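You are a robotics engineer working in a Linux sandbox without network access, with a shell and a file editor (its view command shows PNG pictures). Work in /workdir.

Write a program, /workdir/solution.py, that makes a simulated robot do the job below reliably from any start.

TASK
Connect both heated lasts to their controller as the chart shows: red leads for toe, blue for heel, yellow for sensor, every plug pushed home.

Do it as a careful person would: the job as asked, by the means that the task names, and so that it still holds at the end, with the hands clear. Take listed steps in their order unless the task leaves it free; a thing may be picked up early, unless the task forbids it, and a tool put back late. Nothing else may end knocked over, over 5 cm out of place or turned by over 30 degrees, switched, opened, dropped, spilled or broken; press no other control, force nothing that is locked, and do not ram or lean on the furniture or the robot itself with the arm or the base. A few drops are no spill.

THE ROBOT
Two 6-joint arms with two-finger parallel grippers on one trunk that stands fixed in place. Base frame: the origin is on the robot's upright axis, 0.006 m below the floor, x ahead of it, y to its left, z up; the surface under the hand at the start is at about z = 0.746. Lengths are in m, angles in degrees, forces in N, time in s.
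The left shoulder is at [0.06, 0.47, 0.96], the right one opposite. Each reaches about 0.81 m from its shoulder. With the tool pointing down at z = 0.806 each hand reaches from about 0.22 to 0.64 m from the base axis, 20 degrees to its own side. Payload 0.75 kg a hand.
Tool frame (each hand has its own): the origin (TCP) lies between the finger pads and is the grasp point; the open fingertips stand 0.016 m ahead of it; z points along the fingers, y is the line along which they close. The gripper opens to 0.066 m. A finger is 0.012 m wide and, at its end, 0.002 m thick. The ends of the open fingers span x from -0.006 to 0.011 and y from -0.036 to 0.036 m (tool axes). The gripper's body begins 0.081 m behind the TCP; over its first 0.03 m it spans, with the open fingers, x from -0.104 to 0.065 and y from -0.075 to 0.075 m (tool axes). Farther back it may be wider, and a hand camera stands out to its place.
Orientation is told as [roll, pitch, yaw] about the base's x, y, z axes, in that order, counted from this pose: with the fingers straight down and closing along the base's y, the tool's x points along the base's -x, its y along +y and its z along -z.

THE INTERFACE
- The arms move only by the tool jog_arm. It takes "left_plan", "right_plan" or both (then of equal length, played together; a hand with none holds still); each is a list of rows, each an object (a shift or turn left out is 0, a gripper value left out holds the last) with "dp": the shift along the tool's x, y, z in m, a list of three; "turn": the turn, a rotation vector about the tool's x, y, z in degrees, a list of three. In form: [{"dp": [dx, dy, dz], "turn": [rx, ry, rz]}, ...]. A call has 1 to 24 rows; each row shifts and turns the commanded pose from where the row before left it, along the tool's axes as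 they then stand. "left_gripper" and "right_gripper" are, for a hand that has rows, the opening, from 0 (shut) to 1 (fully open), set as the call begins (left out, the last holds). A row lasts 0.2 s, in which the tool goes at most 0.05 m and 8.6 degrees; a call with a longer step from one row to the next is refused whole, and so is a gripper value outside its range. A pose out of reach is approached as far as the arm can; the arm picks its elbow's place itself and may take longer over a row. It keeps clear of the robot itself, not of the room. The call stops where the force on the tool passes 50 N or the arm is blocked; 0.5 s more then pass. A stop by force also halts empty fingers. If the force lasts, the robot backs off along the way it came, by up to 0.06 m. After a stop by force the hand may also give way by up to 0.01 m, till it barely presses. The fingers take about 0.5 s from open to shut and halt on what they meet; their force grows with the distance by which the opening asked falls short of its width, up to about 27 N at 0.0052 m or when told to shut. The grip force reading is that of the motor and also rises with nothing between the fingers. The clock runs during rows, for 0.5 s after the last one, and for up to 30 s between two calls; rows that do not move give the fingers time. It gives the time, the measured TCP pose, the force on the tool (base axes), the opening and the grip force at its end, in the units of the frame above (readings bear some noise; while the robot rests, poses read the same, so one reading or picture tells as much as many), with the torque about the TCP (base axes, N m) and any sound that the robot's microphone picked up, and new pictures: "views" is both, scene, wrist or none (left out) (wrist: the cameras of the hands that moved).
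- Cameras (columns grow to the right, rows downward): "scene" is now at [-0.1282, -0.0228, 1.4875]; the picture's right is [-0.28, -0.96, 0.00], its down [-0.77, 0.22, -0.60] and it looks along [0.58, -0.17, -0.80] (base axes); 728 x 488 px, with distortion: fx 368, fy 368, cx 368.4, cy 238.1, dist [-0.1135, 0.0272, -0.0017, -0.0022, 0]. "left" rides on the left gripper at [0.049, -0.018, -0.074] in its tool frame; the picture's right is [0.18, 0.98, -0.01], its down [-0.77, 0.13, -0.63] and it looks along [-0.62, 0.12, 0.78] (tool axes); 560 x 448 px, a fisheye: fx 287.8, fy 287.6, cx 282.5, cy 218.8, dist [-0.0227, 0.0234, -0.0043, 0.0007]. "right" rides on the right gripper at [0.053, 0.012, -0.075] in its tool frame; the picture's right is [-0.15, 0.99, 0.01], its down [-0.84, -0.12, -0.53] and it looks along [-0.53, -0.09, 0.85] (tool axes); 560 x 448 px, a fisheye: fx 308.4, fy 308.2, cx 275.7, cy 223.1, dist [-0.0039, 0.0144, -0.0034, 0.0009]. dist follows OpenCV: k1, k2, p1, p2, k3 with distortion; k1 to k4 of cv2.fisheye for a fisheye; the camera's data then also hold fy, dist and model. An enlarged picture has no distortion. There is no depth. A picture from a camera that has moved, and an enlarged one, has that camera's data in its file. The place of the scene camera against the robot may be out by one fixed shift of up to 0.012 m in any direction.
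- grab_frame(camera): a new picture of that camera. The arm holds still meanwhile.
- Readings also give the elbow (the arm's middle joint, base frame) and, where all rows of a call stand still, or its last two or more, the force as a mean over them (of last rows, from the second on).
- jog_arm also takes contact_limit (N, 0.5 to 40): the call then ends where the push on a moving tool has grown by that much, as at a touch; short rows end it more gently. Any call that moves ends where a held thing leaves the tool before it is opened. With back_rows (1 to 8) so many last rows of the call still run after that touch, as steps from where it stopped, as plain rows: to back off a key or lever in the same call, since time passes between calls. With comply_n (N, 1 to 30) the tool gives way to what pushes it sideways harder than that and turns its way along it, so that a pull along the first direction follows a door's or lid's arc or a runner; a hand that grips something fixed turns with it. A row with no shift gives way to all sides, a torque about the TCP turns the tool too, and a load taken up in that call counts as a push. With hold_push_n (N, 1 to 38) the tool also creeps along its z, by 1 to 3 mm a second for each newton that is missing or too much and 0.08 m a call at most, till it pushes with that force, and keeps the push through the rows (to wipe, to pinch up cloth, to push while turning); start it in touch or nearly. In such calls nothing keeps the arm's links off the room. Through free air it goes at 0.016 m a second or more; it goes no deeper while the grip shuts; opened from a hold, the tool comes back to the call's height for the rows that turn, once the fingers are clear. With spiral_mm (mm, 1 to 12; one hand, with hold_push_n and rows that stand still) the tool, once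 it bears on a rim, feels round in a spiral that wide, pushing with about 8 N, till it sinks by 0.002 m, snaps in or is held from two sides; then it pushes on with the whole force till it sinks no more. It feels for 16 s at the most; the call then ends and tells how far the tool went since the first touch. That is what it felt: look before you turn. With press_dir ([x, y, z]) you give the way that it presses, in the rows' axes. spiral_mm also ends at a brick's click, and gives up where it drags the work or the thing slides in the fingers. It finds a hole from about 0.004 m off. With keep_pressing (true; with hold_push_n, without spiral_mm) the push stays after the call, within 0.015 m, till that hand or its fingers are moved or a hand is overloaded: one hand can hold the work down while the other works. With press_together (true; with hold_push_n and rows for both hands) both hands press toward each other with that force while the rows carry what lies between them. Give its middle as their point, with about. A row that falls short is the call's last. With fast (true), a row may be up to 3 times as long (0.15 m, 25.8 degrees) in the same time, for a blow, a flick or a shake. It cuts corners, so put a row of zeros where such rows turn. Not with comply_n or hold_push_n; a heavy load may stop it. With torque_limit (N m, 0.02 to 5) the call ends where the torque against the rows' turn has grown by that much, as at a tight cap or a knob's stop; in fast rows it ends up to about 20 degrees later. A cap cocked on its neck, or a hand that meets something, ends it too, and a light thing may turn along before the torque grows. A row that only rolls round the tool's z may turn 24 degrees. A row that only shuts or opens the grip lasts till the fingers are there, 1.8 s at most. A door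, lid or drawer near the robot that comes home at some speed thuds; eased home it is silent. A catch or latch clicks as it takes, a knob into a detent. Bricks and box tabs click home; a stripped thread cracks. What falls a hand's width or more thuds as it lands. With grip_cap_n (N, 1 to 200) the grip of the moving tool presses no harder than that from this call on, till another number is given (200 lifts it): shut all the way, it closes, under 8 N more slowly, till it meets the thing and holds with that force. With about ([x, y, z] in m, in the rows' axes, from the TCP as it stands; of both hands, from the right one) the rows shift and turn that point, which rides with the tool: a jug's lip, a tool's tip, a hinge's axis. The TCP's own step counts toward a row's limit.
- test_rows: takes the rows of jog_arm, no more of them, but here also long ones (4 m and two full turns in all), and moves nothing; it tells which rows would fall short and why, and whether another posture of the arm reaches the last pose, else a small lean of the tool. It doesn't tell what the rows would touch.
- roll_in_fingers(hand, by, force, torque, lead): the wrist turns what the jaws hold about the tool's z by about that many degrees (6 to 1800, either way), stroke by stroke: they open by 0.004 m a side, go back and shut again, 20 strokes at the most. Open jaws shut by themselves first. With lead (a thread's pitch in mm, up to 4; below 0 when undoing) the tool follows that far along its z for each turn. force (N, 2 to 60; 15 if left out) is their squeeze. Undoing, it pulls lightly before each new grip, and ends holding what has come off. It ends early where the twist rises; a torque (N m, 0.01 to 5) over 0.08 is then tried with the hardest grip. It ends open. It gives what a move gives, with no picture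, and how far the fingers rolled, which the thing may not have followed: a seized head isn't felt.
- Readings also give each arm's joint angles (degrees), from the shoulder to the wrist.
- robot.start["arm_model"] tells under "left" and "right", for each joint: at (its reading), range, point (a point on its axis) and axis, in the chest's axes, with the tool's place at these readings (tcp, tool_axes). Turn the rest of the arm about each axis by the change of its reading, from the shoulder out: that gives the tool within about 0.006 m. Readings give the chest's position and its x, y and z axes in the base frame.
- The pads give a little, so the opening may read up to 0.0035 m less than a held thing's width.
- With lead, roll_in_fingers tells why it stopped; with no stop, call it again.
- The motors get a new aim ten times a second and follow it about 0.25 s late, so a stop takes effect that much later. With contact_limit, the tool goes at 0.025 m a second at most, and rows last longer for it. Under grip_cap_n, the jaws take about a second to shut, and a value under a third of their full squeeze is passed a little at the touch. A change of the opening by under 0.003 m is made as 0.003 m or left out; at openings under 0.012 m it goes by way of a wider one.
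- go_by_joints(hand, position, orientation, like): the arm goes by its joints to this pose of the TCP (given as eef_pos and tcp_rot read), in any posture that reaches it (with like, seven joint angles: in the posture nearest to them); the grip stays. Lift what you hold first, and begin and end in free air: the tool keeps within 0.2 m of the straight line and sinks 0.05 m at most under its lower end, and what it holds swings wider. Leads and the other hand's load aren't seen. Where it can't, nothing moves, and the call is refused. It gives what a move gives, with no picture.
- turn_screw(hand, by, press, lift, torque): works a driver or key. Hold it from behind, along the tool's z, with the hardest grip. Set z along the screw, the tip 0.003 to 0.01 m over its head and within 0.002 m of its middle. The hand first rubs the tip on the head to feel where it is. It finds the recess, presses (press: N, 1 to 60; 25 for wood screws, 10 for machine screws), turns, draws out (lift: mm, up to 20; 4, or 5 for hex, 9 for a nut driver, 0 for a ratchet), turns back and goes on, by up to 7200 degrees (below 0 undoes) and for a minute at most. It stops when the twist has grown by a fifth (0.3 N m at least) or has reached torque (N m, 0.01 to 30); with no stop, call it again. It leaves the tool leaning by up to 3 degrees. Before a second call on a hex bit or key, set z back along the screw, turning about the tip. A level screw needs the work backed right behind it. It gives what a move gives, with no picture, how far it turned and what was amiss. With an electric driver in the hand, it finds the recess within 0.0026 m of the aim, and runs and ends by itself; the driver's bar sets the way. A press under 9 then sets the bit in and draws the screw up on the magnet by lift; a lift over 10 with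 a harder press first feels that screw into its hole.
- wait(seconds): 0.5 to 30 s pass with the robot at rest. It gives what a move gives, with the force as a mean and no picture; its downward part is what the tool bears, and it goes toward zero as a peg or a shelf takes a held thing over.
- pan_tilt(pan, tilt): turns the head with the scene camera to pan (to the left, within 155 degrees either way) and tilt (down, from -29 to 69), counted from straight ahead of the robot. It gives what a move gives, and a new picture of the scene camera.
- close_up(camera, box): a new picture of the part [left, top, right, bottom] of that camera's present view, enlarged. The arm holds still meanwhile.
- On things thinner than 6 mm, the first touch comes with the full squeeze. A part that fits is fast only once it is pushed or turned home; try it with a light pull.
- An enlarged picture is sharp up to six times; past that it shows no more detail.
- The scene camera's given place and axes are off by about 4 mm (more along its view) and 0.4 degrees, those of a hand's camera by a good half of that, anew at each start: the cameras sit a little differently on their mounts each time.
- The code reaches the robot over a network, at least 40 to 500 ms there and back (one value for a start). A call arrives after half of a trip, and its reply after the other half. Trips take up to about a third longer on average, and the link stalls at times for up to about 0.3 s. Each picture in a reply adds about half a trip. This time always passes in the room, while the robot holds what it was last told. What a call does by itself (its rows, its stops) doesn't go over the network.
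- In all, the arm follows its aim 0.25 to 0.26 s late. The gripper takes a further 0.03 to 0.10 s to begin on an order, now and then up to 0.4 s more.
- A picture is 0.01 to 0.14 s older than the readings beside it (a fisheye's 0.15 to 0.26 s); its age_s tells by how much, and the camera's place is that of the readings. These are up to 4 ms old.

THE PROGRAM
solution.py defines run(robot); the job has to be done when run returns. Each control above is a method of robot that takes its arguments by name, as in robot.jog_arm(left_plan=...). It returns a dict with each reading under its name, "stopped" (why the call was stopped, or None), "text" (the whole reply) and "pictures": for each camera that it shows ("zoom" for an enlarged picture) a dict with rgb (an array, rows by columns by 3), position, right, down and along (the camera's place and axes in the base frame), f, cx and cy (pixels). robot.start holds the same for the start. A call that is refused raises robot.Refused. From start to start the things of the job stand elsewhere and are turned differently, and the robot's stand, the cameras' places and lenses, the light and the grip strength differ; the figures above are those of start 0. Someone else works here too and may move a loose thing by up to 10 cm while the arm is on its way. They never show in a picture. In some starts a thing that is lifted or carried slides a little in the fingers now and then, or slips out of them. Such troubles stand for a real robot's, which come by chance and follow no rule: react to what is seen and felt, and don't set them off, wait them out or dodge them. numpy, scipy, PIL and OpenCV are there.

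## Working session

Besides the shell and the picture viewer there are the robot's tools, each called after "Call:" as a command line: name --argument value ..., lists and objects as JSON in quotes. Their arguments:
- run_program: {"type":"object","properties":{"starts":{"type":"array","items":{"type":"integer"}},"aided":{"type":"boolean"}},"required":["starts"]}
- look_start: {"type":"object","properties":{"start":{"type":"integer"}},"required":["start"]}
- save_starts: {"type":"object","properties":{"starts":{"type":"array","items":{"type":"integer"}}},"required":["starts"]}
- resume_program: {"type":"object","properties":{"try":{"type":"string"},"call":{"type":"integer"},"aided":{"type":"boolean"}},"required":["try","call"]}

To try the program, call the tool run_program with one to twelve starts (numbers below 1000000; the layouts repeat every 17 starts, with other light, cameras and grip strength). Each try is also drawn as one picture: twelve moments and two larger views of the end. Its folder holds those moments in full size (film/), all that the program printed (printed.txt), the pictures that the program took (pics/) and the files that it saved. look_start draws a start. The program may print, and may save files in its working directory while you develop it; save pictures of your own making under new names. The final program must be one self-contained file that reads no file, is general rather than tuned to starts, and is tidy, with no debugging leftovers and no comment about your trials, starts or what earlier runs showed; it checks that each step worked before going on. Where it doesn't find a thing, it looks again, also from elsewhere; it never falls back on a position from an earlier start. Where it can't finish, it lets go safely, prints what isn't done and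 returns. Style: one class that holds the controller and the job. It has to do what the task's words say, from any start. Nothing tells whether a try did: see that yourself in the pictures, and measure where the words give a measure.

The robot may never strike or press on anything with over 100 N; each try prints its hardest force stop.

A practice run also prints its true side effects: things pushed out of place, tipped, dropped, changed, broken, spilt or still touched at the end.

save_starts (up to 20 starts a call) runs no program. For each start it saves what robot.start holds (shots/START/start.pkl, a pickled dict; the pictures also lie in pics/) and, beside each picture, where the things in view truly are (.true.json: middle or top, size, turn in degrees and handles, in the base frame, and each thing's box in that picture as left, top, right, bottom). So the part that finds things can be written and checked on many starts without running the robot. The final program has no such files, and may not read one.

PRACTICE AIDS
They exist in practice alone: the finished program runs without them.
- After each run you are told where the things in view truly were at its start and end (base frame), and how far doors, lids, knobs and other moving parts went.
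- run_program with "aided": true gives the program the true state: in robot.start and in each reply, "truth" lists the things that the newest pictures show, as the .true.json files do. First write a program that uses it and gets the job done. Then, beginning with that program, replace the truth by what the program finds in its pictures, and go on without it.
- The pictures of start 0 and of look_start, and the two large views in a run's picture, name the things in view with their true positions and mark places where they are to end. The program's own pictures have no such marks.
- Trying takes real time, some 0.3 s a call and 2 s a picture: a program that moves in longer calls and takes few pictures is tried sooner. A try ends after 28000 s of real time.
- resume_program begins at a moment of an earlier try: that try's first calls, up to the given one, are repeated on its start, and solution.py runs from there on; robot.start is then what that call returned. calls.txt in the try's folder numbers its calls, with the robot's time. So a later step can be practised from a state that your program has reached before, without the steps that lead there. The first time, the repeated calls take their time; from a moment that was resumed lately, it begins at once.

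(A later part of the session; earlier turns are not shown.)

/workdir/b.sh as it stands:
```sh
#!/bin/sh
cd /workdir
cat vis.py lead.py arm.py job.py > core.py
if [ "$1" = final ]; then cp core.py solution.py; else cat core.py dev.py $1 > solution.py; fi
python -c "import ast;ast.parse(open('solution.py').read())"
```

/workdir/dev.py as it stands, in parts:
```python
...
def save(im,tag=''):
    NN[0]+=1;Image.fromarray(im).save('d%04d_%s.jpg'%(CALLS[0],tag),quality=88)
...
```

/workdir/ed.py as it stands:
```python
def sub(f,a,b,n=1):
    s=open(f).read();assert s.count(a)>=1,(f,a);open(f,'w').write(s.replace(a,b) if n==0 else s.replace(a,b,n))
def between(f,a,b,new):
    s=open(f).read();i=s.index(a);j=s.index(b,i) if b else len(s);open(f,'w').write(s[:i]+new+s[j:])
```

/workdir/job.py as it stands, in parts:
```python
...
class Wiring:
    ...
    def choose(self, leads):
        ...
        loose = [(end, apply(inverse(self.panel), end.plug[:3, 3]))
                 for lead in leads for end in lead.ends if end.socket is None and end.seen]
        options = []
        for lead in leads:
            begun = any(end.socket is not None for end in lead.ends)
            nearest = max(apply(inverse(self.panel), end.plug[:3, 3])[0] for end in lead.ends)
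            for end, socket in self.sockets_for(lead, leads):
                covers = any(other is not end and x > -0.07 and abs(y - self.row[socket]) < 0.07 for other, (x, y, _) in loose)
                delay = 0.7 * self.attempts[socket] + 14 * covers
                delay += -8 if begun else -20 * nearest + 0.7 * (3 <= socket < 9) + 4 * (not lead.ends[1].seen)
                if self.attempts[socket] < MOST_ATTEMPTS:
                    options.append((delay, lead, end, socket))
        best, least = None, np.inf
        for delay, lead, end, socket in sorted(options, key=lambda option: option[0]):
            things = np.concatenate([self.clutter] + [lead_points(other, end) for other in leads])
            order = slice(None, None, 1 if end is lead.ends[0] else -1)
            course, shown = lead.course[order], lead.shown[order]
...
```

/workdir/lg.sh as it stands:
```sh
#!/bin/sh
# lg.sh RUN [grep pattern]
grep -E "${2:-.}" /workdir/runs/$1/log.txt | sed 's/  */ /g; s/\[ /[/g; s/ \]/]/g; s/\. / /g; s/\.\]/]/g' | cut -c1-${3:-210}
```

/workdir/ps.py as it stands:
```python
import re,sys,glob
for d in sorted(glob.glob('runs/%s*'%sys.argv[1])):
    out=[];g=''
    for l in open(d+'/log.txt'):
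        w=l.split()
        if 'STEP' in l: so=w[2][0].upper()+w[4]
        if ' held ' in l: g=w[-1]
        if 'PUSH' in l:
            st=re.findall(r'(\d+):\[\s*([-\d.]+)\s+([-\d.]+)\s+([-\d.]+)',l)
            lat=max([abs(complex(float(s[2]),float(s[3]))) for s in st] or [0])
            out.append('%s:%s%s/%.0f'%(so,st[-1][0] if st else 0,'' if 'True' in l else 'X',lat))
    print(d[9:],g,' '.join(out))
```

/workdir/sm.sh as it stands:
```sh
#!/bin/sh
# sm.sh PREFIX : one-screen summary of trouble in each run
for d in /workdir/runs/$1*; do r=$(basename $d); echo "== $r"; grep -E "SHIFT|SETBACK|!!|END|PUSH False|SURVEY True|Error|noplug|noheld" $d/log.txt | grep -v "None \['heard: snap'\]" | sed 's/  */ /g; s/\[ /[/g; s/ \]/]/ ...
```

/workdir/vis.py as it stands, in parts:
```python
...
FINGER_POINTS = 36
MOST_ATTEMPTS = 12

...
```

```bash
cd /workdir; cp core.py v/core_v21.py; ./sm.sh 021 150; python ps.py 021
```

```text
== 021_start10
 83 PUSH False [0.5 3.3 1.2] 6:[0.6 3.4 1] end [0.5 3.3 1.2]
 165 STEP left yellow 2 cost 2.6 at [-83 443.3 -34.1] [107.1] grasp [15 0 -0] z11 SHIFT-shift [-90 403.3 -34.1] [82.7]
 397 END 12 missing [] steps 13 t=867
== 021_start11
 394 END 12 missing [] steps 12 t=939
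== 021_start12
 64 STEP left yellow 5 cost 4.1 at [-25.9 51.8 -33] [-56] grasp [-30 22 -0] z15 SHIFT-shift [-90 11.8 -33] [-69.9]
 206 STEP right red 6 cost 4.4 at [-156.3 -145.9 -33] [96.8] grasp [-15 0 -0] z9 SHIFT-drag [-125 -185.9 -33] [89.6]
 220 STEP right red 6 cost 4.4 at [-151.5 -170.5 -33] [95.8] grasp [-15 0 -0] z9 SHIFT-drag [-125 -210.5 -33] [93.1]
 240 SETBACK the fingers did not close on the plug's sides
 247 STEP right red 6 cost 2.7 at [-145.8 -22 -33] [79] grasp [-15 0 -0] z15 SHIFT-shift [-200 -22 -33] [105.8]
 253 SETBACK the fingers did not close on the plug's sides
 260 STEP right red 6 cost 3.9 at [-156 -104.8 -33] [79.6] grasp [-15 0 -0] z9 SHIFT-drag [-125 -144.8 -33] [99]
 274 STEP right red 6 cost 4.6 at [-148.6 -198.2 -33] [104] grasp [-15 0 -0] z9 SHIFT-drag [-125 -238.2 -33] [95.7]
 288 STEP right red 6 cost 2.8 at [-151.7 -39.9 -33] [78.6] grasp [-15 0 -0] z15 SHIFT-shift [-200 -39.9 -33] [105.8]
 294 SETBACK the fingers did not close on the plug's sides
 328 STEP right blue 10 cost 3.1 at [-224 -190 -33] [-115.4] grasp [0 -12 -0] z13 SHIFT-shift [-160 -150 -33] [-61.7]
 374 STEP right yellow 8 cost 2.8 at [-67.8 -95.8 -33] [118.3] grasp [15 -12 -0] z14 SHIFT-shift [-160 -55.8 -33] [120.6]
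 448 PUSH False [2.8 0.4 0.5] 6:[5.5 -0.1 1] 11:[7.8 -0.6 1.1] 15:[8.4 -1.2 1.8] 19:[9.6 -1 2.6] 23:[11.3 -1.1 3.6] 25:[18.6 -0.7 8.4] 25:[18.5 -1.4 8
 455 STEP right yellow 11 cost 0.7 at [-16 -309 0] [0] grasp [-40 0 -0] z11 SHIFT-press 
 553 END 12 missing [] steps 23 t=1375
== 021_start13
 236 STEP left yellow 5 cost 3.3 at [-145.5 -16.5 -33.8] [-76.2] grasp [-30 -22 0] z15 SHIFT-shift [-125 23.5 -33.8] [-78.8]
 400 END 12 missing [] steps 13 t=876
== 021_start14
 56 PUSH False [0.5 -0.6 -0.2] 6:[0.8 -0.4 -0.1] end [0.4 -0.5 0.1]
 360 STEP left yellow 5 cost 10.6 at [-142 177.9 -32.6] [-92.6] grasp [-15 0 -0] z9 SHIFT-drag [-125 297.9 -32.6] [-67.3]
 374 STEP left yellow 5 cost 3.5 at [-57.1 37.5 -32.6] [-53.4] grasp [-15 22 0] z15 SHIFT-shift [-125 37.5 -32.6] [-81.2]
 412 PUSH False [0.7 -0.4 -0.5] 6:[0.9 -0.2 -0.6] end [0.9 -0.4 -0.3]
 433 END 12 missing [] steps 14 t=1037
== 021_start15
 261 STEP left blue 1 cost 3.7 at [-75.7 448.2 -34.3] [119.2] grasp [15 12 0] z13 SHIFT-shift [-90 408.2 -34.3] [72.8]
 309 STEP left blue 4 cost 4.8 at [-150.8 167.8 -34.3] [-97] grasp [-15 0 -0] z9 SHIFT-drag [-160 207.8 -34.3] [-62]
 369 PUSH False [0.6 1.1 -0] 6:[1 1.2 -0.2] end [0.2 3 -1]
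 389 STEP right red 0 cost 3.0 at [-249.8 321.2 -34.3] [105.3] grasp [-42 12 0] z12 SHIFT-shift [-125 281.2 -34.3] [71.9]
 436 END 12 missing [] steps 15 t=961
== 021_start16
 59 PUSH False [0.2 -0.2 -1.3] 6:[0.3 0 -1.2] end [2.4 0.3 0.6]
 145 STEP right blue 10 cost 3.1 at [-69.9 -291.3 -32.5] [-116.5] grasp [0 12 -0] z13 SHIFT-shift [-125 -371.3 -32.5] [-111.1]
 240 PUSH False [0.8 0.8 -0.6] 6:[1 1.2 -0.8] end [2.7 0.6 -0.1]
 251 PUSH False [-0.2 0.2 -2.2] 6:[-0.2 0.4 -2.4] end [-0.7 0.7 -3.2]
 271 STEP left blue 1 cost 3.7 at [-54.7 340.4 -32.5] [93.5] grasp [15 -12 -0] z14 SHIFT-shift [-200 340.4 -32.5] [85.1]
 447 PUSH False [0.5 -2 -0.5] 6:[0.6 -2.1 -0.6] end [0.4 -1.8 -0.8]
 467 END 12 missing [] steps 14 t=1171
== 021_start8
 373 END 12 missing [] steps 12 t=825
== 021_start9
 176 STEP left blue 1 cost 3.5 at [-43.4 382.4 -32.1] [109.1] grasp [-42 0 180] z10 SHIFT-shift [-125 382.4 -32.1] [117.3]
 323 PUSH False [0.6 -2.4 -1] 6:[0.9 -2.4 -1.1] end [0.1 -1.9 -1.6]
 401 END 12 missing [] steps 13 t=900
start10 33.0 R9:11/1 R6:6X/4 R6:11/1 R7:11/0 R10:11/0 L2:15/0 L5:11/1 L1:11/0 L4:6/1 L3:6/0 L0:11/0 R11:15/1 R8:11/0
start11 33.2 L1:19/1 L4:15/1 L2:19/1 L5:15/1 R7:15/1 R10:15/0 R11:19/1 R8:19/0 L0:19/1 L3:15/0 R9:19/1 R6:15/1
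start12 21.5 L2:15/0 L5:15/0 L4:11/0 L1:11/0 R9:19/3 R6:15/1 R10:15/1 R7:15/1 R11:32X/8 R11:6/2 R8:15/1 L0:11/0 L3:11/0
start13 20.2 L1:15/1 L4:15/0 R10:23/1 R7:11/1 R9:19/1 R6:19/1 L2:19/0 L5:15/0 R8:15/1 R11:23/1 L3:15/0 L0:15/0
start14 32.9 L2:6X/0 L2:19/1 R10:15/0 L1:19/0 L0:15/1 L3:15/0 R11:19/1 R8:15/0 R9:19/1 R7:15/0 R6:15/0 L4:15/0 L5:6X/1 L5:15/1
start15 32.9 R5:11/1 L2:19/2 R7:11/0 R10:11/1 R6:15/0 R9:15/1 R11:15/0 R8:11/1 L1:19/2 R4:6/1 R3:6X/1 R3:11/2 L0:19/2
start16 33.0 R9:6X/1 R9:15/1 L3:15/1 L2:19/1 R10:15/1 R11:19/1 R8:6X/1 R8:6X/2 R8:15/2 L0:15/0 R7:11/2 L4:19/1 R6:19/1 R5:15/1 L1:6X/2 L1:15/1
start8 30.0 L2:15/1 L5:11/3 L1:11/1 L4:11/2 R7:11/1 R10:11/1 R11:15/1 R8:11/1 L3:11/1 L0:11/1 R6:11/0 R9:11/1
start9 33.0 R10:11/1 R7:11/1 R11:11/1 R8:15/1 R9:11/0 R6:11/0 L1:11/1 L4:11/0 L0:11/1 L3:6X/3 L3:11/0 L2:15/1 L5:15/1
```

```bash
cd /workdir && ./lg.sh 021_start12 . 330 | awk '($1>=232 && $1<=241) || ($1>=249 && $1<=253) || ($1>=290 && $1<=310) || ($1>=418 && $1<=466)' | grep -v " mv" | grep -v SURVEY; ls runs/021_start12 | grep -E "d0(2[0-9]|30|4[2-6])" | tr '\n' ' '
```

```text
 234 STEP right red 6 cost 2.2 at [-146.7 -28.3 -33] [0 0 76.7] grasp [-20 0 -0] z16 
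 236 plug [0.81] [0.5 -2.5 -0.8] [2.1 0.4 3]
 238 plug [0.88] [0 -0 -0.3] [-2.9 -0.5 -0.2]
 240 grip 0.0158
 240 SETBACK the fingers did not close on the plug's sides
 249 plug [0.83] [0.2 -3.4 -1.5] [-1.2 0.2 0.2]
 251 plug [0.92] [-0.4 0.3 0.4] [0.3 -0.1 0.3]
 253 grip 0.0161
 253 SETBACK the fingers did not close on the plug's sides
 290 plug [0.77] [0.4 -3.1 -1.3] [0.6 0.5 1]
 292 plug [0.91] [-0.2 -0.1 0.1] [-0.6 -0.2 0.2]
 294 grip 0.0157
 294 SETBACK the fingers did not close on the plug's sides
 301 STEP right red 6 cost 2.2 at [-152.3 -29.2 -33] [0 0 78.2] grasp [-20 0 -0] z16 
 303 plug [0.86] [0.3 -3.6 -1.4] [2.3 0.3 1.1]
 305 plug [0.92] [-0.2 0.1 0.4] [-2.1 -0.2 -0]
 307 grip 0.0143
 309 held [0.91] [0.3 0.1 1.1] [0 0.2 0.3] c0 0.0141 21.3
 420 STEP right yellow 11 cost 0.8 at [-82.2 -384 -33] [0 0 -86.9] grasp [-40 0 -0] z11 
 423 plug [0.94] [-0 2.7 -1.4] [-0.3 1 -1.6]
 425 plug [0.92] [0.5 0 -0.7] [0.5 -0.3 0]
 427 grip 0.0134
 429 held [0.88] [-0.4 0.5 0.2] [-0 -0.2 0.2] c1 0.0134 21.2
 431 held [0.81] [-0.8 0 0.4] [0 -0.2 -0.5] c1 0.0134 21.1
 431 ring 0.53 [-0.1 -0.2 0.6] plug [-58.1 6.5 0.5] [-0 -0.4 -0.1]
 434 held [0.83] [-0.2 -0 0] [0 -0.1 -0.1] c1 0.0134 20.7
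 434 ring 0.41 [0 -0.5 0.1] plug [-38.6 0.6 0.1] [0.3 -0.2 -0.4]
 448 PUSH False [2.8 0.4 0.5] 6:[5.5 -0.1 1] 11:[7.8 -0.6 1.1] 15:[8.4 -1.2 1.8] 19:[9.6 -1 2.6] 23:[11.3 -1.1 3.6] 25:[18.6 -0.7 8.4] 25:[18.5 -1.4 8.1] 28:[18.8 -1.5 7.6] 28:[19.1 -1.3 8.1] 32:[19.1 -1.5 8.2] end [18.4 -0 7.9]
 455 STEP right yellow 11 cost 0.7 at [-16 -309 0] [0 0 0] grasp [-40 0 -0] z11 SHIFT-press 
 458 plug [0.85] [-0.7 -0.1 1.7] [-1.2 0.3 0.9]
 461 grip 0.0135
 462 !! jog_arm None ['heard: snap']
 463 PUSH True [-3 -0.4 1.4] 6:[-2 -0.9 1.3] end [-2.1 -0.4 1.4]
d0206_top.jpg d0220_top.jpg d0234_top.jpg d0236_plug.jpg d0238_plug.jpg d0247_top.jpg d0249_plug.jpg d0251_plug.jpg d0260_top.jpg d0274_top.jpg d0288_top.jpg d0290_plug.jpg d0292_plug.jpg d0301_top.jpg d0303_plug.jpg d0305_plug.jpg d0309_held.jpg d0420_top.jpg d0423_plug.jpg d0425_plug.jpg d0429_held.jpg d0431_ring.jpg d0434_ring.jpg d0455_top.jpg d0458_plug.jpg 
```

```bash
cd /workdir && python - <<'E'
from PIL import Image
d='runs/021_start12/'
a=Image.open(d+'d0234_top.jpg').crop((450,230,1200,560))
im=Image.new('RGB',(1200,730))
im.paste(a,(0,0))
for i,f in enumerate(['d0238_plug','d0434_ring','d0458_plug']): im.paste(Image.open(d+f+'.jpg').resize((400,400)),(400*i,330))
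im.paste(Image.open(d+'d0309_held.jpg').resize((330,330)),(760,0))
im.save('v/m.png')
E
```

```text
(no output)
```

View /workdir/v/m.png

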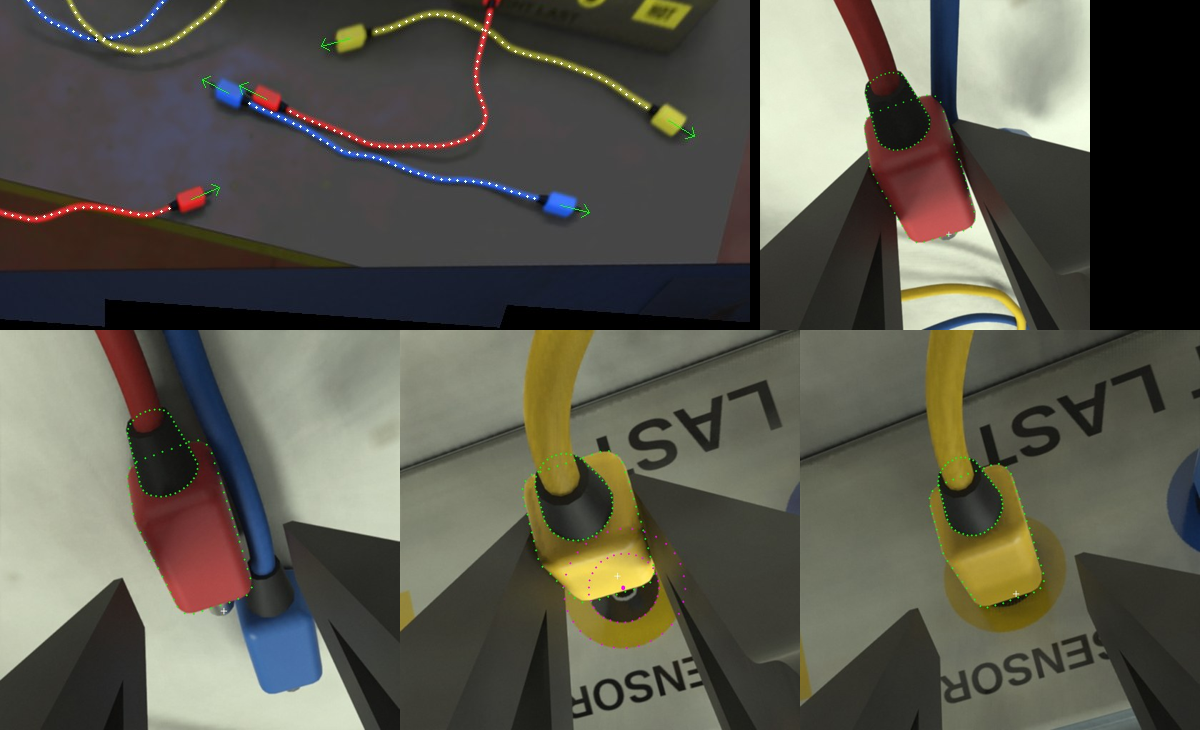

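```bash
cd /workdir && python - <<'E'
from ed import *
sub('job.py',"delay = 0.7 * self.attempts[socket]","delay = 1.5 * self.attempts[socket]")
sub('vis.py',"MOST_ATTEMPTS = 12","MOST_ATTEMPTS = 18")
E
./b.sh
```

```text
(no output)
```

Call:
run_program --starts '[102,103,104,105,106,107,108,109,110,111,112,113]'

```text
start 102: the program ran to its end; ended at 941 s after 422 calls; force stops 0; side effects: none; picture: runs/022_start102/film.png
truly, at the start (base frame, m): red lead middle [0.368, 0.097, 0.749]; red plug middle [0.36, 0.27, 0.753], turned -60.0 degrees; red plug middle [0.327, -0.072, 0.753], turned -162.0 degrees; blue lead middle [0.536, 0.135, 0.749]; blue plug middle [0.523, 0.31, 0.753], turned 119.0 degrees; blue plug middle [0.55, -0.04, 0.753], turned -95.0 degrees; yellow lead middle [0.501, 0.045, 0.751]; yellow plug middle [0.52, 0.217, 0.754], turned -80.0 degrees; yellow plug middle [0.427, -0.115, 0.753], turned 173.0 degrees; red lead middle [0.445, -0.403, 0.749]; red plug middle [0.44, -0.23, 0.754], turned -94.0 degrees; red plug middle [0.485, -0.571, 0.753], turned -91.0 degrees; blue lead middle [0.459, -0.306, 0.749]; blue plug middle [0.351, -0.168, 0.753], turned -39.0 degrees; blue plug middle [0.557, -0.452, 0.753], turned 174.0 degrees; yellow lead middle [0.349, -0.415, 0.749]
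truly, at the end (base frame, m): red lead middle [0.453, 0.083, 0.779]; red plug middle [0.529, 0.184, 0.791], turned -35.0 degrees; red plug middle [0.545, -0.005, 0.791], turned 96.0 degrees; blue lead middle [0.458, 0.034, 0.774]; blue plug middle [0.532, 0.136, 0.791], turned 18.0 degrees; blue plug middle [0.549, -0.053, 0.791], turned -136.0 degrees; yellow lead middle [0.462, -0.013, 0.776]; yellow plug middle [0.539, 0.089, 0.791], turned -53.0 degrees; yellow plug middle [0.555, -0.101, 0.791], turned -167.0 degrees; red lead middle [0.487, -0.255, 0.77]; red plug middle [0.557, -0.149, 0.791], turned 32.0 degrees; red plug middle [0.572, -0.338, 0.791], turned -84.0 degrees; blue lead middle [0.49, -0.291, 0.767]; blue plug middle [0.56, -0.197, 0.79], turned -30.0 degrees; blue plug middle [0.577, -0.386, 0.791], turned -86.0 degrees; yellow lead middle [0.49, -0.343, 0.777]
All twelve plugs are home.

start 103: the program ran to its end; ended at 855 s after 407 calls; force stops 0; side effects: none; picture: runs/022_start103/film.png
truly, at the start (base frame, m): red lead middle [0.288, 0.091, 0.749]; red plug middle [0.344, 0.237, 0.751], turned -93.0 degrees; red plug middle [0.334, -0.067, 0.751], turned -100.0 degrees; blue lead middle [0.296, 0.101, 0.748]; blue plug middle [0.22, 0.257, 0.751], turned -31.0 degrees; blue plug middle [0.356, -0.062, 0.751], turned -107.0 degrees; yellow lead middle [0.46, 0.201, 0.748]; yellow plug middle [0.411, 0.37, 0.751], turned -99.0 degrees; yellow plug middle [0.479, 0.034, 0.751], turned -109.0 degrees; red lead middle [0.448, -0.226, 0.748]; red plug middle [0.455, -0.053, 0.751], turned -79.0 degrees; red plug middle [0.441, -0.399, 0.751], turned -116.0 degrees; blue lead middle [0.509, -0.316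, 0.748]; blue plug middle [0.495, -0.144, 0.751], turned -64.0 degrees; blue plug middle [0.562, -0.48, 0.751], turned -103.0 degrees; yellow lead middle [0.369, -0.346, 0.748]
truly, at the end (base frame, m): red lead middle [0.413, 0.153, 0.766]; red plug middle [0.468, 0.263, 0.786], turned 17.0 degrees; red plug middle [0.508, 0.069, 0.786], turned 141.0 degrees; blue lead middle [0.419, 0.106, 0.773]; blue plug middle [0.478, 0.22, 0.786], turned 100.0 degrees; blue plug middle [0.517, 0.026, 0.786], turned -81.0 degrees; yellow lead middle [0.428, 0.062, 0.769]; yellow plug middle [0.488, 0.176, 0.786], turned 71.0 degrees; yellow plug middle [0.527, -0.018, 0.786], turned 102.0 degrees; red lead middle [0.475, -0.174, 0.77]; red plug middle [0.534, -0.062, 0.786], turned 22.0 degrees; red plug middle [0.572, -0.256, 0.786], turned -130.0 degrees; blue lead middle [0.484, -0.218, 0.773]; blue plug middle [0.543, -0.106, 0.786], turned -79.0 degrees; blue plug middle [0.581, -0.3, 0.786], turned -80.0 degrees; yellow lead middle [0.492, -0.262, 0.773]
All twelve plugs are home.

start 104: the program ran to its end; ended at 838 s after 396 calls; force stops 0; side effects: none; picture: runs/022_start104/film.png
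truly, at the start (base frame, m): red lead middle [0.374, 0.127, 0.753]; red plug middle [0.414, 0.296, 0.756], turned -66.0 degrees; red plug middle [0.298, -0.029, 0.756], turned -126.0 degrees; blue lead middle [0.355, 0.103, 0.752]; blue plug middle [0.362, 0.278, 0.756], turned -25.0 degrees; blue plug middle [0.337, -0.068, 0.756], turned -120.0 degrees; yellow lead middle [0.494, 0.027, 0.752]; yellow plug middle [0.471, 0.203, 0.756], turned -48.0 degrees; yellow plug middle [0.511, -0.15, 0.756], turned -137.0 degrees; red lead middle [0.376, -0.236, 0.752]; red plug middle [0.394, -0.063, 0.756], turned -73.0 degrees; red plug middle [0.323, -0.401, 0.756], turned -160.0 degrees; blue lead middle [0.384, -0.366, 0.752]; blue plug middle [0.441, -0.2, 0.756], turned -93.0 degrees; blue plug middle [0.329, -0.532, 0.756], turned -125.0 degrees; yellow lead middle [0.267, -0.321, 0.752]
truly, at the end (base frame, m): red lead middle [0.487, 0.079, 0.775]; red plug middle [0.587, 0.159, 0.792], turned -73.0 degrees; red plug middle [0.546, -0.03, 0.791], turned 103.0 degrees; blue lead middle [0.478, 0.037, 0.777]; blue plug middle [0.577, 0.113, 0.792], turned -27.0 degrees; blue plug middle [0.537, -0.075, 0.792], turned 79.0 degrees; yellow lead middle [0.469, -0.01, 0.773]; yellow plug middle [0.569, 0.067, 0.792], turned 0.0 degrees; yellow plug middle [0.53, -0.122, 0.792], turned -144.0 degrees; red lead middle [0.418, -0.245, 0.776]; red plug middle [0.518, -0.167, 0.792], turned 23.0 degrees; red plug middle [0.477, -0.355, 0.792], turned 136.0 degrees; blue lead middle [0.409, -0.29, 0.774]; blue plug middle [0.508, -0.213, 0.792], turned 20.0 degrees; blue plug middle [0.468, -0.401, 0.792], turned 151.0 degrees; yellow lead middle [0.399, -0.332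, 0.779]
All twelve plugs are home.

start 105: the program ran to its end; ended at 1001 s after 473 calls; force stops 5, the hardest at 62 N; side effects: wj left sensor lead is still touched; picture: runs/022_start105/film.png
truly, at the start (base frame, m): red lead middle [0.358, 0.099, 0.749]; red plug middle [0.403, 0.254, 0.752], turned -178.0 degrees; red plug middle [0.331, -0.067, 0.752], turned 0.0 degrees; blue lead middle [0.215, 0.141, 0.748]; blue plug middle [0.206, 0.311, 0.752], turned -93.0 degrees; blue plug middle [0.258, -0.025, 0.752], turned -115.0 degrees; yellow lead middle [0.377, 0.169, 0.749]; yellow plug middle [0.299, 0.324, 0.752], turned -157.0 degrees; yellow plug middle [0.395, 0.0, 0.752], turned -27.0 degrees; red lead middle [0.48, -0.36, 0.748]; red plug middle [0.479, -0.189, 0.752], turned -102.0 degrees; red plug middle [0.532, -0.519, 0.752], turned -85.0 degrees; blue lead middle [0.407, -0.259, 0.748]; blue plug middle [0.433, -0.098, 0.752], turned -80.0 degrees; blue plug middle [0.47, -0.412, 0.752], turned -92.0 degrees; yellow lead middle [0.383, -0.347, 0.748]
truly, at the end (base frame, m): red lead middle [0.371, 0.146, 0.81]; red plug middle [0.42, 0.254, 0.787], turned 27.0 degrees; red plug middle [0.449, 0.06, 0.787], turned 7.0 degrees; blue lead middle [0.215, 0.141, 0.748]; blue plug middle [0.258, -0.025, 0.752], turned -115.0 degrees; yellow lead middle [0.396, 0.032, 0.822]; yellow plug middle [0.435, 0.164, 0.787], turned 169.0 degrees; yellow plug middle [0.464, -0.03, 0.788], turned 6.0 degrees; red lead middle [0.407, -0.189, 0.77]; red plug middle [0.469, -0.075, 0.787], turned -81.0 degrees; red plug middle [0.497, -0.269, 0.786], turned -159.0 degrees; blue lead middle [0.413, -0.217, 0.769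]; blue plug middle [0.476, -0.119, 0.787], turned 20.0 degrees; blue plug middle [0.504, -0.313, 0.787], turned -143.0 degrees; yellow lead middle [0.419, -0.267, 0.77]; yellow plug middle [0.484, -0.163, 0.787], turned -8.0 degrees
Stopped: the right hand could not be drawn clear.
Not done: the blue plug for the left last is not in.
Not done: the yellow plug for the left last is not in.
Not done: the blue plug for the controller's left side is not in.

start 106: the program ran to its end; ended at 742 s after 392 calls; force stops 0; side effects: none; picture: runs/022_start106/film.png
truly, at the start (base frame, m): red lead middle [0.359, 0.078, 0.734]; red plug middle [0.458, 0.199, 0.738], turned -106.0 degrees; red plug middle [0.375, -0.081, 0.738], turned -121.0 degrees; blue lead middle [0.479, 0.101, 0.734]; blue plug middle [0.546, 0.262, 0.738], turned -150.0 degrees; blue plug middle [0.437, -0.067, 0.738], turned -108.0 degrees; yellow lead middle [0.583, 0.008, 0.734]; yellow plug middle [0.571, 0.163, 0.738], turned -86.0 degrees; yellow plug middle [0.516, -0.154, 0.738], turned -98.0 degrees; red lead middle [0.406, -0.396, 0.734]; red plug middle [0.519, -0.303, 0.738], turned -135.0 degrees; red plug middle [0.401, -0.557, 0.738], turned -105.0 degrees; blue lead middle [0.355, -0.355, 0.736]; blue plug middle [0.486, -0.253, 0.738], turned -172.0 degrees; blue plug middle [0.299, -0.508, 0.738], turned -134.0 degrees; yellow lead middle [0.353, -0.409, 0.734]
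truly, at the end (base frame, m): red lead middle [0.527, 0.034, 0.762]; red plug middle [0.627, 0.111, 0.776], turned -160.0 degrees; red plug middle [0.59, -0.075, 0.776], turned -104.0 degrees; blue lead middle [0.519, -0.014, 0.758]; blue plug middle [0.618, 0.064, 0.775], turned -20.0 degrees; blue plug middle [0.582, -0.122, 0.776], turned -174.0 degrees; yellow lead middle [0.509, -0.059, 0.764]; yellow plug middle [0.611, 0.017, 0.776], turned -100.0 degrees; yellow plug middle [0.575, -0.17, 0.776], turned -101.0 degrees; red lead middle [0.464, -0.294, 0.758]; red plug middle [0.563, -0.216, 0.775], turned -12.0 degrees; red plug middle [0.527, -0.403, 0.775], turned 159.0 degrees; blue lead middle [0.456, -0.342, 0.757]; blue plug middle [0.554, -0.263, 0.775], turned -1.0 degrees; blue plug middle [0.518, -0.45, 0.776], turned 128.0 degrees; yellow lead middle [0.449, -0.383, 0.758]
All twelve plugs are home.

start 107: the program ran to its end; ended at 879 s after 439 calls; force stops 0; side effects: none; picture: runs/022_start107/film.png
truly, at the start (base frame, m): red lead middle [0.439, 0.081, 0.74]; red plug middle [0.465, 0.251, 0.742], turned -164.0 degrees; red plug middle [0.443, -0.091, 0.742], turned -3.0 degrees; blue lead middle [0.398, 0.212, 0.74]; blue plug middle [0.259, 0.299, 0.742], turned -23.0 degrees; blue plug middle [0.482, 0.065, 0.742], turned -73.0 degrees; yellow lead middle [0.506, 0.081, 0.738]; yellow plug middle [0.493, 0.256, 0.742], turned -14.0 degrees; yellow plug middle [0.523, -0.085, 0.742], turned -144.0 degrees; red lead middle [0.537, -0.294, 0.738]; red plug middle [0.514, -0.122, 0.742], turned -66.0 degrees; red plug middle [0.571, -0.465, 0.742], turned -156.0 degrees; blue lead middle [0.408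, -0.226, 0.738]; blue plug middle [0.341, -0.066, 0.742], turned -29.0 degrees; blue plug middle [0.496, -0.374, 0.742], turned -81.0 degrees; yellow lead middle [0.489, -0.3, 0.739]
truly, at the end (base frame, m): red lead middle [0.436, 0.11, 0.759]; red plug middle [0.495, 0.225, 0.776], turned -79.0 degrees; red plug middle [0.528, 0.033, 0.777], turned -142.0 degrees; blue lead middle [0.452, 0.089, 0.761]; blue plug middle [0.503, 0.181, 0.777], turned 99.0 degrees; blue plug middle [0.535, -0.011, 0.777], turned 96.0 degrees; yellow lead middle [0.461, 0.046, 0.771]; yellow plug middle [0.512, 0.137, 0.777], turned -82.0 degrees; yellow plug middle [0.544, -0.057, 0.777], turned -128.0 degrees; red lead middle [0.486, -0.212, 0.763]; red plug middle [0.55, -0.102, 0.777], turned 22.0 degrees; red plug middle [0.581, -0.295, 0.777], turned -138.0 degrees; blue lead middle [0.492, -0.256, 0.764]; blue plug middle [0.557, -0.147, 0.777], turned 9.0 degrees; blue plug middle [0.588, -0.34, 0.777], turned -82.0 degrees; yellow lead middle [0.501, -0.299, 0.76]
All twelve plugs are home.

start 108: the program ran to its end; ended at 1168 s after 586 calls; force stops 0; side effects: none; picture: runs/022_start108/film.png
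truly, at the start (base frame, m): red lead middle [0.425, 0.155, 0.743]; red plug middle [0.375, 0.315, 0.744], turned -118.0 degrees; red plug middle [0.379, 0.014, 0.745], turned -141.0 degrees; blue lead middle [0.428, 0.153, 0.741]; blue plug middle [0.464, 0.321, 0.744], turned -75.0 degrees; blue plug middle [0.4, -0.018, 0.744], turned -153.0 degrees; yellow lead middle [0.483, 0.094, 0.741]; yellow plug middle [0.463, 0.267, 0.744], turned 126.0 degrees; yellow plug middle [0.474, -0.079, 0.744], turned -131.0 degrees; red lead middle [0.36, -0.235, 0.741]; red plug middle [0.412, -0.074, 0.744], turned -84.0 degrees; red plug middle [0.377, -0.402, 0.744], turned -60.0 degrees; blue lead middle [0.444, -0.329, 0.741]; blue plug middle [0.441, -0.158, 0.744], turned -34.0 degrees; blue plug middle [0.421, -0.502, 0.744], turned 178.0 degrees; yellow lead middle [0.33, -0.356, 0.741]
truly, at the end (base frame, m): red lead middle [0.456, 0.127, 0.773]; red plug middle [0.553, 0.21, 0.78], turned -100.0 degrees; red plug middle [0.519, 0.019, 0.78], turned -100.0 degrees; blue lead middle [0.448, 0.082, 0.766]; blue plug middle [0.545, 0.165, 0.78], turned -65.0 degrees; blue plug middle [0.51, -0.026, 0.78], turned 125.0 degrees; yellow lead middle [0.441, 0.035, 0.762]; yellow plug middle [0.539, 0.119, 0.78], turned -39.0 degrees; yellow plug middle [0.504, -0.072, 0.78], turned 110.0 degrees; red lead middle [0.41, -0.191, 0.773]; red plug middle [0.493, -0.117, 0.78], turned 14.0 degrees; red plug middle [0.458, -0.307, 0.78], turned 143.0 degrees; blue lead middle [0.428, -0.281, 0.793]; blue plug middle [0.484, -0.163, 0.78], turned -63.0 degrees; blue plug middle [0.449, -0.353, 0.78], turned -101.0 degrees; yellow lead middle [0.387, -0.274, 0.777]
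All twelve plugs are home.

start 109: the program ran to its end; ended at 1147 s after 578 calls; force stops 0; side effects: none; picture: runs/022_start109/film.png
truly, at the start (base frame, m): red lead middle [0.229, 0.239, 0.742]; red plug middle [0.248, 0.408, 0.746], turned -94.0 degrees; red plug middle [0.189, 0.072, 0.746], turned -145.0 degrees; blue lead middle [0.415, 0.372, 0.743]; blue plug middle [0.404, 0.531, 0.746], turned -13.0 degrees; blue plug middle [0.385, 0.205, 0.746], turned -109.0 degrees; yellow lead middle [0.396, 0.233, 0.742]; yellow plug middle [0.356, 0.402, 0.746], turned -34.0 degrees; yellow plug middle [0.396, 0.058, 0.746], turned -109.0 degrees; red lead middle [0.37, -0.071, 0.743]; red plug middle [0.33, 0.096, 0.746], turned -88.0 degrees; red plug middle [0.412, -0.233, 0.746], turned -97.0 degrees; blue lead middle [0.308, -0.072, 0.742]; blue plug middle [0.265, 0.097, 0.746], turned -58.0 degrees; blue plug middle [0.354, -0.24, 0.746], turned -93.0 degrees; yellow lead middle [0.295, -0.186, 0.742]
truly, at the end (base frame, m): red lead middle [0.358, 0.284, 0.763]; red plug middle [0.431, 0.384, 0.78], turned 52.0 degrees; red plug middle [0.439, 0.186, 0.781], turned 104.0 degrees; blue lead middle [0.363, 0.237, 0.759]; blue plug middle [0.433, 0.34, 0.781], turned 57.0 degrees; blue plug middle [0.442, 0.142, 0.78], turned -162.0 degrees; yellow lead middle [0.391, 0.163, 0.772]; yellow plug middle [0.436, 0.295, 0.781], turned 94.0 degrees; yellow plug middle [0.445, 0.098, 0.781], turned 79.0 degrees; red lead middle [0.387, -0.025, 0.768]; red plug middle [0.445, 0.054, 0.781], turned 90.0 degrees; red plug middle [0.453, -0.145, 0.781], turned -88.0 degrees; blue lead middle [0.378, -0.074, 0.774];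 blue plug middle [0.447, 0.009, 0.781], turned 178.0 degrees; blue plug middle [0.454, -0.19, 0.78], turned -140.0 degrees; yellow lead middle [0.372, -0.138, 0.77]
All twelve plugs are home.

start 110: the program ran to its end; ended at 773 s after 389 calls; force stops 0; side effects: none; picture: runs/022_start110/film.png
truly, at the start (base frame, m): red lead middle [0.289, 0.283, 0.736]; red plug middle [0.291, 0.454, 0.74], turned -110.0 degrees; red plug middle [0.291, 0.114, 0.74], turned -86.0 degrees; blue lead middle [0.35, 0.192, 0.738]; blue plug middle [0.353, 0.356, 0.74], turned -122.0 degrees; blue plug middle [0.433, 0.045, 0.74], turned 127.0 degrees; yellow lead middle [0.348, 0.268, 0.736]; yellow plug middle [0.397, 0.439, 0.74], turned -166.0 degrees; yellow plug middle [0.325, 0.093, 0.74], turned -111.0 degrees; red lead middle [0.305, -0.181, 0.736]; red plug middle [0.259, -0.031, 0.74], turned -15.0 degrees; red plug middle [0.256, -0.334, 0.74], turned -172.0 degrees; blue lead middle [0.439, -0.221, 0.736]; blue plug middle [0.425, -0.048, 0.74], turned -69.0 degrees; blue plug middle [0.463, -0.395, 0.74], turned -149.0 degrees; yellow lead middle [0.38, -0.281, 0.736]
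truly, at the end (base frame, m): red lead middle [0.405, 0.218, 0.765]; red plug middle [0.488, 0.312, 0.777], turned -18.0 degrees; red plug middle [0.489, 0.122, 0.777], turned -175.0 degrees; blue lead middle [0.407, 0.163, 0.763]; blue plug middle [0.489, 0.265, 0.777], turned 36.0 degrees; blue plug middle [0.488, 0.074, 0.777], turned 111.0 degrees; yellow lead middle [0.408, 0.129, 0.761]; yellow plug middle [0.491, 0.217, 0.777], turned -12.0 degrees; yellow plug middle [0.491, 0.026, 0.777], turned -178.0 degrees; red lead middle [0.408, -0.125, 0.762]; red plug middle [0.488, -0.021, 0.777], turned 16.0 degrees; red plug middle [0.487, -0.212, 0.777], turned 104.0 degrees; blue lead middle [0.406, -0.168, 0.76]; blue plug middle [0.488, -0.069, 0.777], turned 16.0 degrees; blue plug middle [0.487, -0.26, 0.777], turned 139.0 degrees; yellow lead middle [0.405, -0.212, 0.762]
All twelve plugs are home.

start 111: the program ran to its end; ended at 821 s after 415 calls; force stops 0; side effects: none; picture: runs/022_start111/film.png
truly, at the start (base frame, m): red lead middle [0.36, 0.229, 0.754]; red plug middle [0.399, 0.392, 0.756], turned 164.0 degrees; red plug middle [0.342, 0.061, 0.756], turned -16.0 degrees; blue lead middle [0.516, 0.16, 0.751]; blue plug middle [0.514, 0.332, 0.754], turned -51.0 degrees; blue plug middle [0.517, -0.014, 0.754], turned -116.0 degrees; yellow lead middle [0.354, 0.18, 0.752]; yellow plug middle [0.348, 0.355, 0.755], turned -74.0 degrees; yellow plug middle [0.343, 0.004, 0.754], turned -119.0 degrees; red lead middle [0.359, -0.26, 0.752]; red plug middle [0.382, -0.091, 0.755], turned -78.0 degrees; red plug middle [0.327, -0.431, 0.754], turned -5.0 degrees; blue lead middle [0.383, -0.212, 0.757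]; blue plug middle [0.471, -0.103, 0.755], turned -159.0 degrees; blue plug middle [0.44, -0.339, 0.755], turned -44.0 degrees; yellow lead middle [0.365, -0.3, 0.753]
truly, at the end (base frame, m): red lead middle [0.452, 0.167, 0.775]; red plug middle [0.537, 0.255, 0.789], turned 70.0 degrees; red plug middle [0.524, 0.059, 0.789], turned 173.0 degrees; blue lead middle [0.449, 0.119, 0.773]; blue plug middle [0.534, 0.211, 0.789], turned 85.0 degrees; blue plug middle [0.522, 0.014, 0.789], turned -138.0 degrees; yellow lead middle [0.445, 0.074, 0.774]; yellow plug middle [0.533, 0.166, 0.789], turned 0.0 degrees; yellow plug middle [0.521, -0.031, 0.789], turned 91.0 degrees; red lead middle [0.431, -0.166, 0.773]; red plug middle [0.516, -0.075, 0.789], turned 5.0 degrees; red plug middle [0.502, -0.272, 0.789], turned -167.0 degrees; blue lead middle [0.427, -0.216, 0.771]; blue plug middle [0.513, -0.12, 0.789], turned 14.0 degrees; blue plug middle [0.499, -0.317, 0.789], turned 154.0 degrees; yellow lead middle [0.423, -0.258, 0.774]
All twelve plugs are home.

start 112: the program ran to its end; ended at 779 s after 426 calls; force stops 0; side effects: none; picture: runs/022_start112/film.png
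truly, at the start (base frame, m): red lead middle [0.31, 0.189, 0.748]; red plug middle [0.249, 0.352, 0.752], turned -40.0 degrees; red plug middle [0.389, 0.033, 0.752], turned -90.0 degrees; blue lead middle [0.323, 0.3, 0.748]; blue plug middle [0.328, 0.472, 0.752], turned -90.0 degrees; blue plug middle [0.363, 0.133, 0.752], turned -92.0 degrees; yellow lead middle [0.424, 0.301, 0.749]; yellow plug middle [0.375, 0.463, 0.752], turned 78.0 degrees; yellow plug middle [0.495, 0.142, 0.752], turned -141.0 degrees; red lead middle [0.497, -0.216, 0.75]; red plug middle [0.521, -0.045, 0.752], turned 47.0 degrees; red plug middle [0.515, -0.389, 0.752], turned -77.0 degrees; blue lead middle [0.496, -0.208, 0.749]; blue plug middle [0.474, -0.041, 0.752], turned -73.0 degrees; blue plug middle [0.557, -0.353, 0.752], turned -26.0 degrees; yellow lead middle [0.317, -0.244, 0.748]
truly, at the end (base frame, m): red lead middle [0.414, 0.231, 0.771]; red plug middle [0.483, 0.336, 0.789], turned -34.0 degrees; red plug middle [0.507, 0.147, 0.789], turned 165.0 degrees; blue lead middle [0.419, 0.186, 0.773]; blue plug middle [0.49, 0.289, 0.789], turned 23.0 degrees; blue plug middle [0.513, 0.1, 0.789], turned 176.0 degrees; yellow lead middle [0.425, 0.144, 0.778]; yellow plug middle [0.496, 0.242, 0.789], turned -2.0 degrees; yellow plug middle [0.521, 0.053, 0.789], turned 110.0 degrees; red lead middle [0.455, -0.104, 0.773]; red plug middle [0.524, 0.005, 0.789], turned -83.0 degrees; red plug middle [0.546, -0.185, 0.789], turned -144.0 degrees; blue lead middle [0.463, -0.152, 0.772]; blue plug middle [0.53, -0.042, 0.789], turned 2.0 degrees; blue plug middle [0.552, -0.231, 0.789], turned -167.0 degrees; yellow lead middle [0.465, -0.197, 0.777]
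All twelve plugs are home.

start 113: the program ran to its end; ended at 702 s after 374 calls; force stops 0; side effects: none; picture: runs/022_start113/film.png
truly, at the start (base frame, m): red lead middle [0.289, 0.17, 0.741]; red plug middle [0.269, 0.34, 0.745], turned -39.0 degrees; red plug middle [0.236, 0.01, 0.745], turned -130.0 degrees; blue lead middle [0.406, 0.223, 0.742]; blue plug middle [0.408, 0.392, 0.745], turned -90.0 degrees; blue plug middle [0.454, 0.062, 0.745], turned -116.0 degrees; yellow lead middle [0.362, 0.22, 0.741]; yellow plug middle [0.371, 0.398, 0.745], turned -67.0 degrees; yellow plug middle [0.341, 0.044, 0.745], turned -137.0 degrees; red lead middle [0.293, -0.263, 0.741]; red plug middle [0.271, -0.092, 0.745], turned -62.0 degrees; red plug middle [0.272, -0.434, 0.745], turned -172.0 degrees; blue lead middle [0.435, -0.297, 0.742]; blue plug middle [0.46, -0.138, 0.746], turned -135.0 degrees; blue plug middle [0.448, -0.469, 0.745], turned -125.0 degrees; yellow lead middle [0.391, -0.179, 0.741]
truly, at the end (base frame, m): red lead middle [0.387, 0.203, 0.77]; red plug middle [0.462, 0.305, 0.782], turned 72.0 degrees; red plug middle [0.477, 0.114, 0.782], turned -139.0 degrees; blue lead middle [0.392, 0.154, 0.765]; blue plug middle [0.465, 0.257, 0.782], turned 12.0 degrees; blue plug middle [0.48, 0.067, 0.782], turned 149.0 degrees; yellow lead middle [0.394, 0.109, 0.767]; yellow plug middle [0.47, 0.211, 0.782], turned 24.0 degrees; yellow plug middle [0.486, 0.02, 0.782], turned 174.0 degrees; red lead middle [0.414, -0.133, 0.767]; red plug middle [0.488, -0.028, 0.781], turned 7.0 degrees; red plug middle [0.502, -0.219, 0.782], turned -169.0 degrees; blue lead middle [0.42, -0.178, 0.764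]; blue plug middle [0.491, -0.074, 0.782], turned -14.0 degrees; blue plug middle [0.505, -0.266, 0.782], turned 167.0 degrees; yellow lead middle [0.42, -0.223, 0.767]
All twelve plugs are home.
```

```bash
cd /workdir; ./sm.sh 022 130 | grep -vE "SHIFT-shift|PUSH False" | sed 's/; the commanded.*//'
```

```text
== 022_start102
 422 END 12 missing [] steps 15 t=1044
== 022_start103
 407 END 12 missing [] steps 13 t=969
== 022_start104
 354 STEP right yellow 11 cost 10.0 at [-234.8 -264.1 -33.5] [-131.5] grasp [15 0 180] z9 SHIFT-drag [-160 -224.1 -33.5] [-145.7]
 396 END 12 missing [] steps 13 t=937
== 022_start105
 197 SETBACK the fingers did not close on the plug's sides
 323 STEP left yellow 5 cost 4.2 at [-88.3 67.7 -32.3] [-61.9] grasp [-15 0 -0] z9 SHIFT-drag [-160 107.7 -32.3] [-58.1]
 367 STEP left yellow 2 cost 5.0 at [-120 136.8 -32.3] [78.8] grasp [-15 0 -0] z9 SHIFT-drag [-160 96.8 -32.3] [43.4]
 382 STEP left yellow 2 cost 5.1 at [-130.8 122.4 -32.3] [61.2] grasp [-15 0 -0] z9 SHIFT-drag [-160 82.4 -32.3] [45.5]
 398 STEP left yellow 2 cost 5.4 at [-137.6 97.2 -32.3] [71.5] grasp [-15 0 -0] z9 SHIFT-drag [-160 57.2 -32.3] [49.8]
 414 STEP left yellow 2 cost 4.9 at [-108 125.8 -32.3] [52] grasp [-15 0 -0] z9 SHIFT-drag [-160 125.8 -32.3] [33.4]
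 428 STEP right yellow 2 cost 5.8 at [-100.2 147 -32.3] [47.2] grasp [-30 0 -0] z9 SHIFT-drag [-125 107 -32.3] [47.9]
 433 SETBACK the fingers did not close on the cable
 441 STEP left yellow 2 cost 7.1 at [-58.5 189.2 -32.3] [38.3] grasp [-30 0 -0] z9 SHIFT-drag [-125 109.2 -32.3] [47.2]
 443 SETBACK the cable is not where it was
 448 STEP left yellow 2 cost 7.1 at [-74.9 177.7 -32.3] [43.5] grasp [-15 0 -0] z9 SHIFT-drag [-160 97.7 -32.3] [40.8]
 450 SETBACK the cable is not where it was
 455 STEP right yellow 2 cost 7.5 at [-133.9 79 -32.3] [111.4] grasp [-15 0 -0] z9 SHIFT-drag [-125 -1 -32.3] [65.2]
 462 !! jog_arm stopped in row 12 (right hand): the force on the tool passed its limit at 50 N 
 462 SETBACK stopped in row 12 (right hand): the force on the tool passed its limit at 50 N 
 467 !! jog_arm stopped in row 6 (right hand): the force on the tool passed its limit at 62 N 
 469 !! jog_arm stopped in row 9 (right hand): the force on the tool passed its limit at 50 N 
 471 !! jog_arm stopped in row 8 (right hand): the force on the tool passed its limit at 50 N 
 473 !! jog_arm stopped in row 8 (right hand): the force on the tool passed its limit at 50 N 
 473 END 9 missing [1, 2, 4] steps 20 t=1172
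== 022_start106
 392 END 12 missing [] steps 13 t=861
== 022_start107
 399 STEP left yellow 2 cost 7.2 at [-63.6 236.1 -32.5] [51] grasp [-30 0 -0] z9 SHIFT-drag [-200 196.1 -32.5] [25]
 439 END 12 missing [] steps 15 t=1062
== 022_start108
 338 SETBACK the fingers did not close on the plug's sides
 346 STEP right red 6 cost 6.7 at [-115.2 -7.4 -33] [83.7] grasp [-15 0 -0] z9 SHIFT-drag [-125 -47.4 -33] [80]
 417 STEP right blue 10 cost 7.4 at [-76.5 -252.8 -33] [-46.8] grasp [-15 0 -0] z9 SHIFT-drag [-200 -92.8 -33] [-52.9]
 431 STEP right blue 10 cost 11.7 at [-156.1 -166 -33] [-167] grasp [180] z8 SHIFT-drag [-160 -46 -33] [-125.2]
 445 STEP right blue 10 cost 9.4 at [-195.4 -119.7 -33] [-147] grasp [-0] z8 SHIFT-drag [-160 -79.7 -33] [-152.5]
 461 STEP right blue 10 cost 10.8 at [-147.7 -115 -33] [-169.5] grasp [-15 0 -0] z9 SHIFT-drag [-125 5 -33] [-136.8]
 466 SETBACK the fingers did not close on the cable
 474 STEP right blue 10 cost 11.6 at [-125.7 -118.5 -33] [166.6] grasp [-0] z8 SHIFT-drag [-90 -78.5 -33] [-151.7]
 479 SETBACK the fingers did not close on the cable
 487 STEP right blue 10 cost 11.7 at [-166.6 -120.2 -33] [-159] grasp [15 0 180] z9 SHIFT-drag [-160 -0.2 -33] [-132.4]
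 491 SETBACK the fingers did not close on the cable
 498 STEP right blue 10 cost 14.0 at [-144.2 -118.9 -33] [-169.3] grasp [-15 0 180] z9 SHIFT-drag [-125 1.1 -33] [-134.3]
 502 SETBACK the fingers did not close on the cable
 509 STEP right blue 10 cost 17.0 at [-178 -139.4 -33] [-147.7] grasp [-0] z8 SHIFT-drag [-90 -59.4 -33] [-153.1]
 525 STEP right blue 10 cost 19.7 at [-110.3 -78.9 -33] [126.9] grasp [-0] z8 SHIFT-drag [-160 -78.9 -33] [18.3]
 586 END 12 missing [] steps 25 t=1475
== 022_start109
 346 STEP left yellow 2 cost 7.4 at [-97.6 60.2 -31.8] [97.5] grasp [-15 0 -0] z9 SHIFT-drag [-160 -19.8 -31.8] [81.1]
 493 STEP left red 3 cost 4.6 at [-196.5 152.7 -31.8] [-134.7] grasp [-30 0 -0] z9 SHIFT-drag [-160 232.7 -31.8] [-123]
 508 STEP left red 3 cost 4.7 at [-216.5 155 -31.8] [-133.2] grasp [-42 0 -0] z8 SHIFT-drag [-160 195 -31.8] [-139.1]
 578 END 12 missing [] steps 23 t=1330
== 022_start110
 389 END 12 missing [] steps 12 t=893
== 022_start111
 415 END 12 missing [] steps 13 t=952
== 022_start112
 39 SETBACK the plug lies out of reach
 426 END 12 missing [] steps 15 t=925
== 022_start113
 374 END 12 missing [] steps 12 t=807
```

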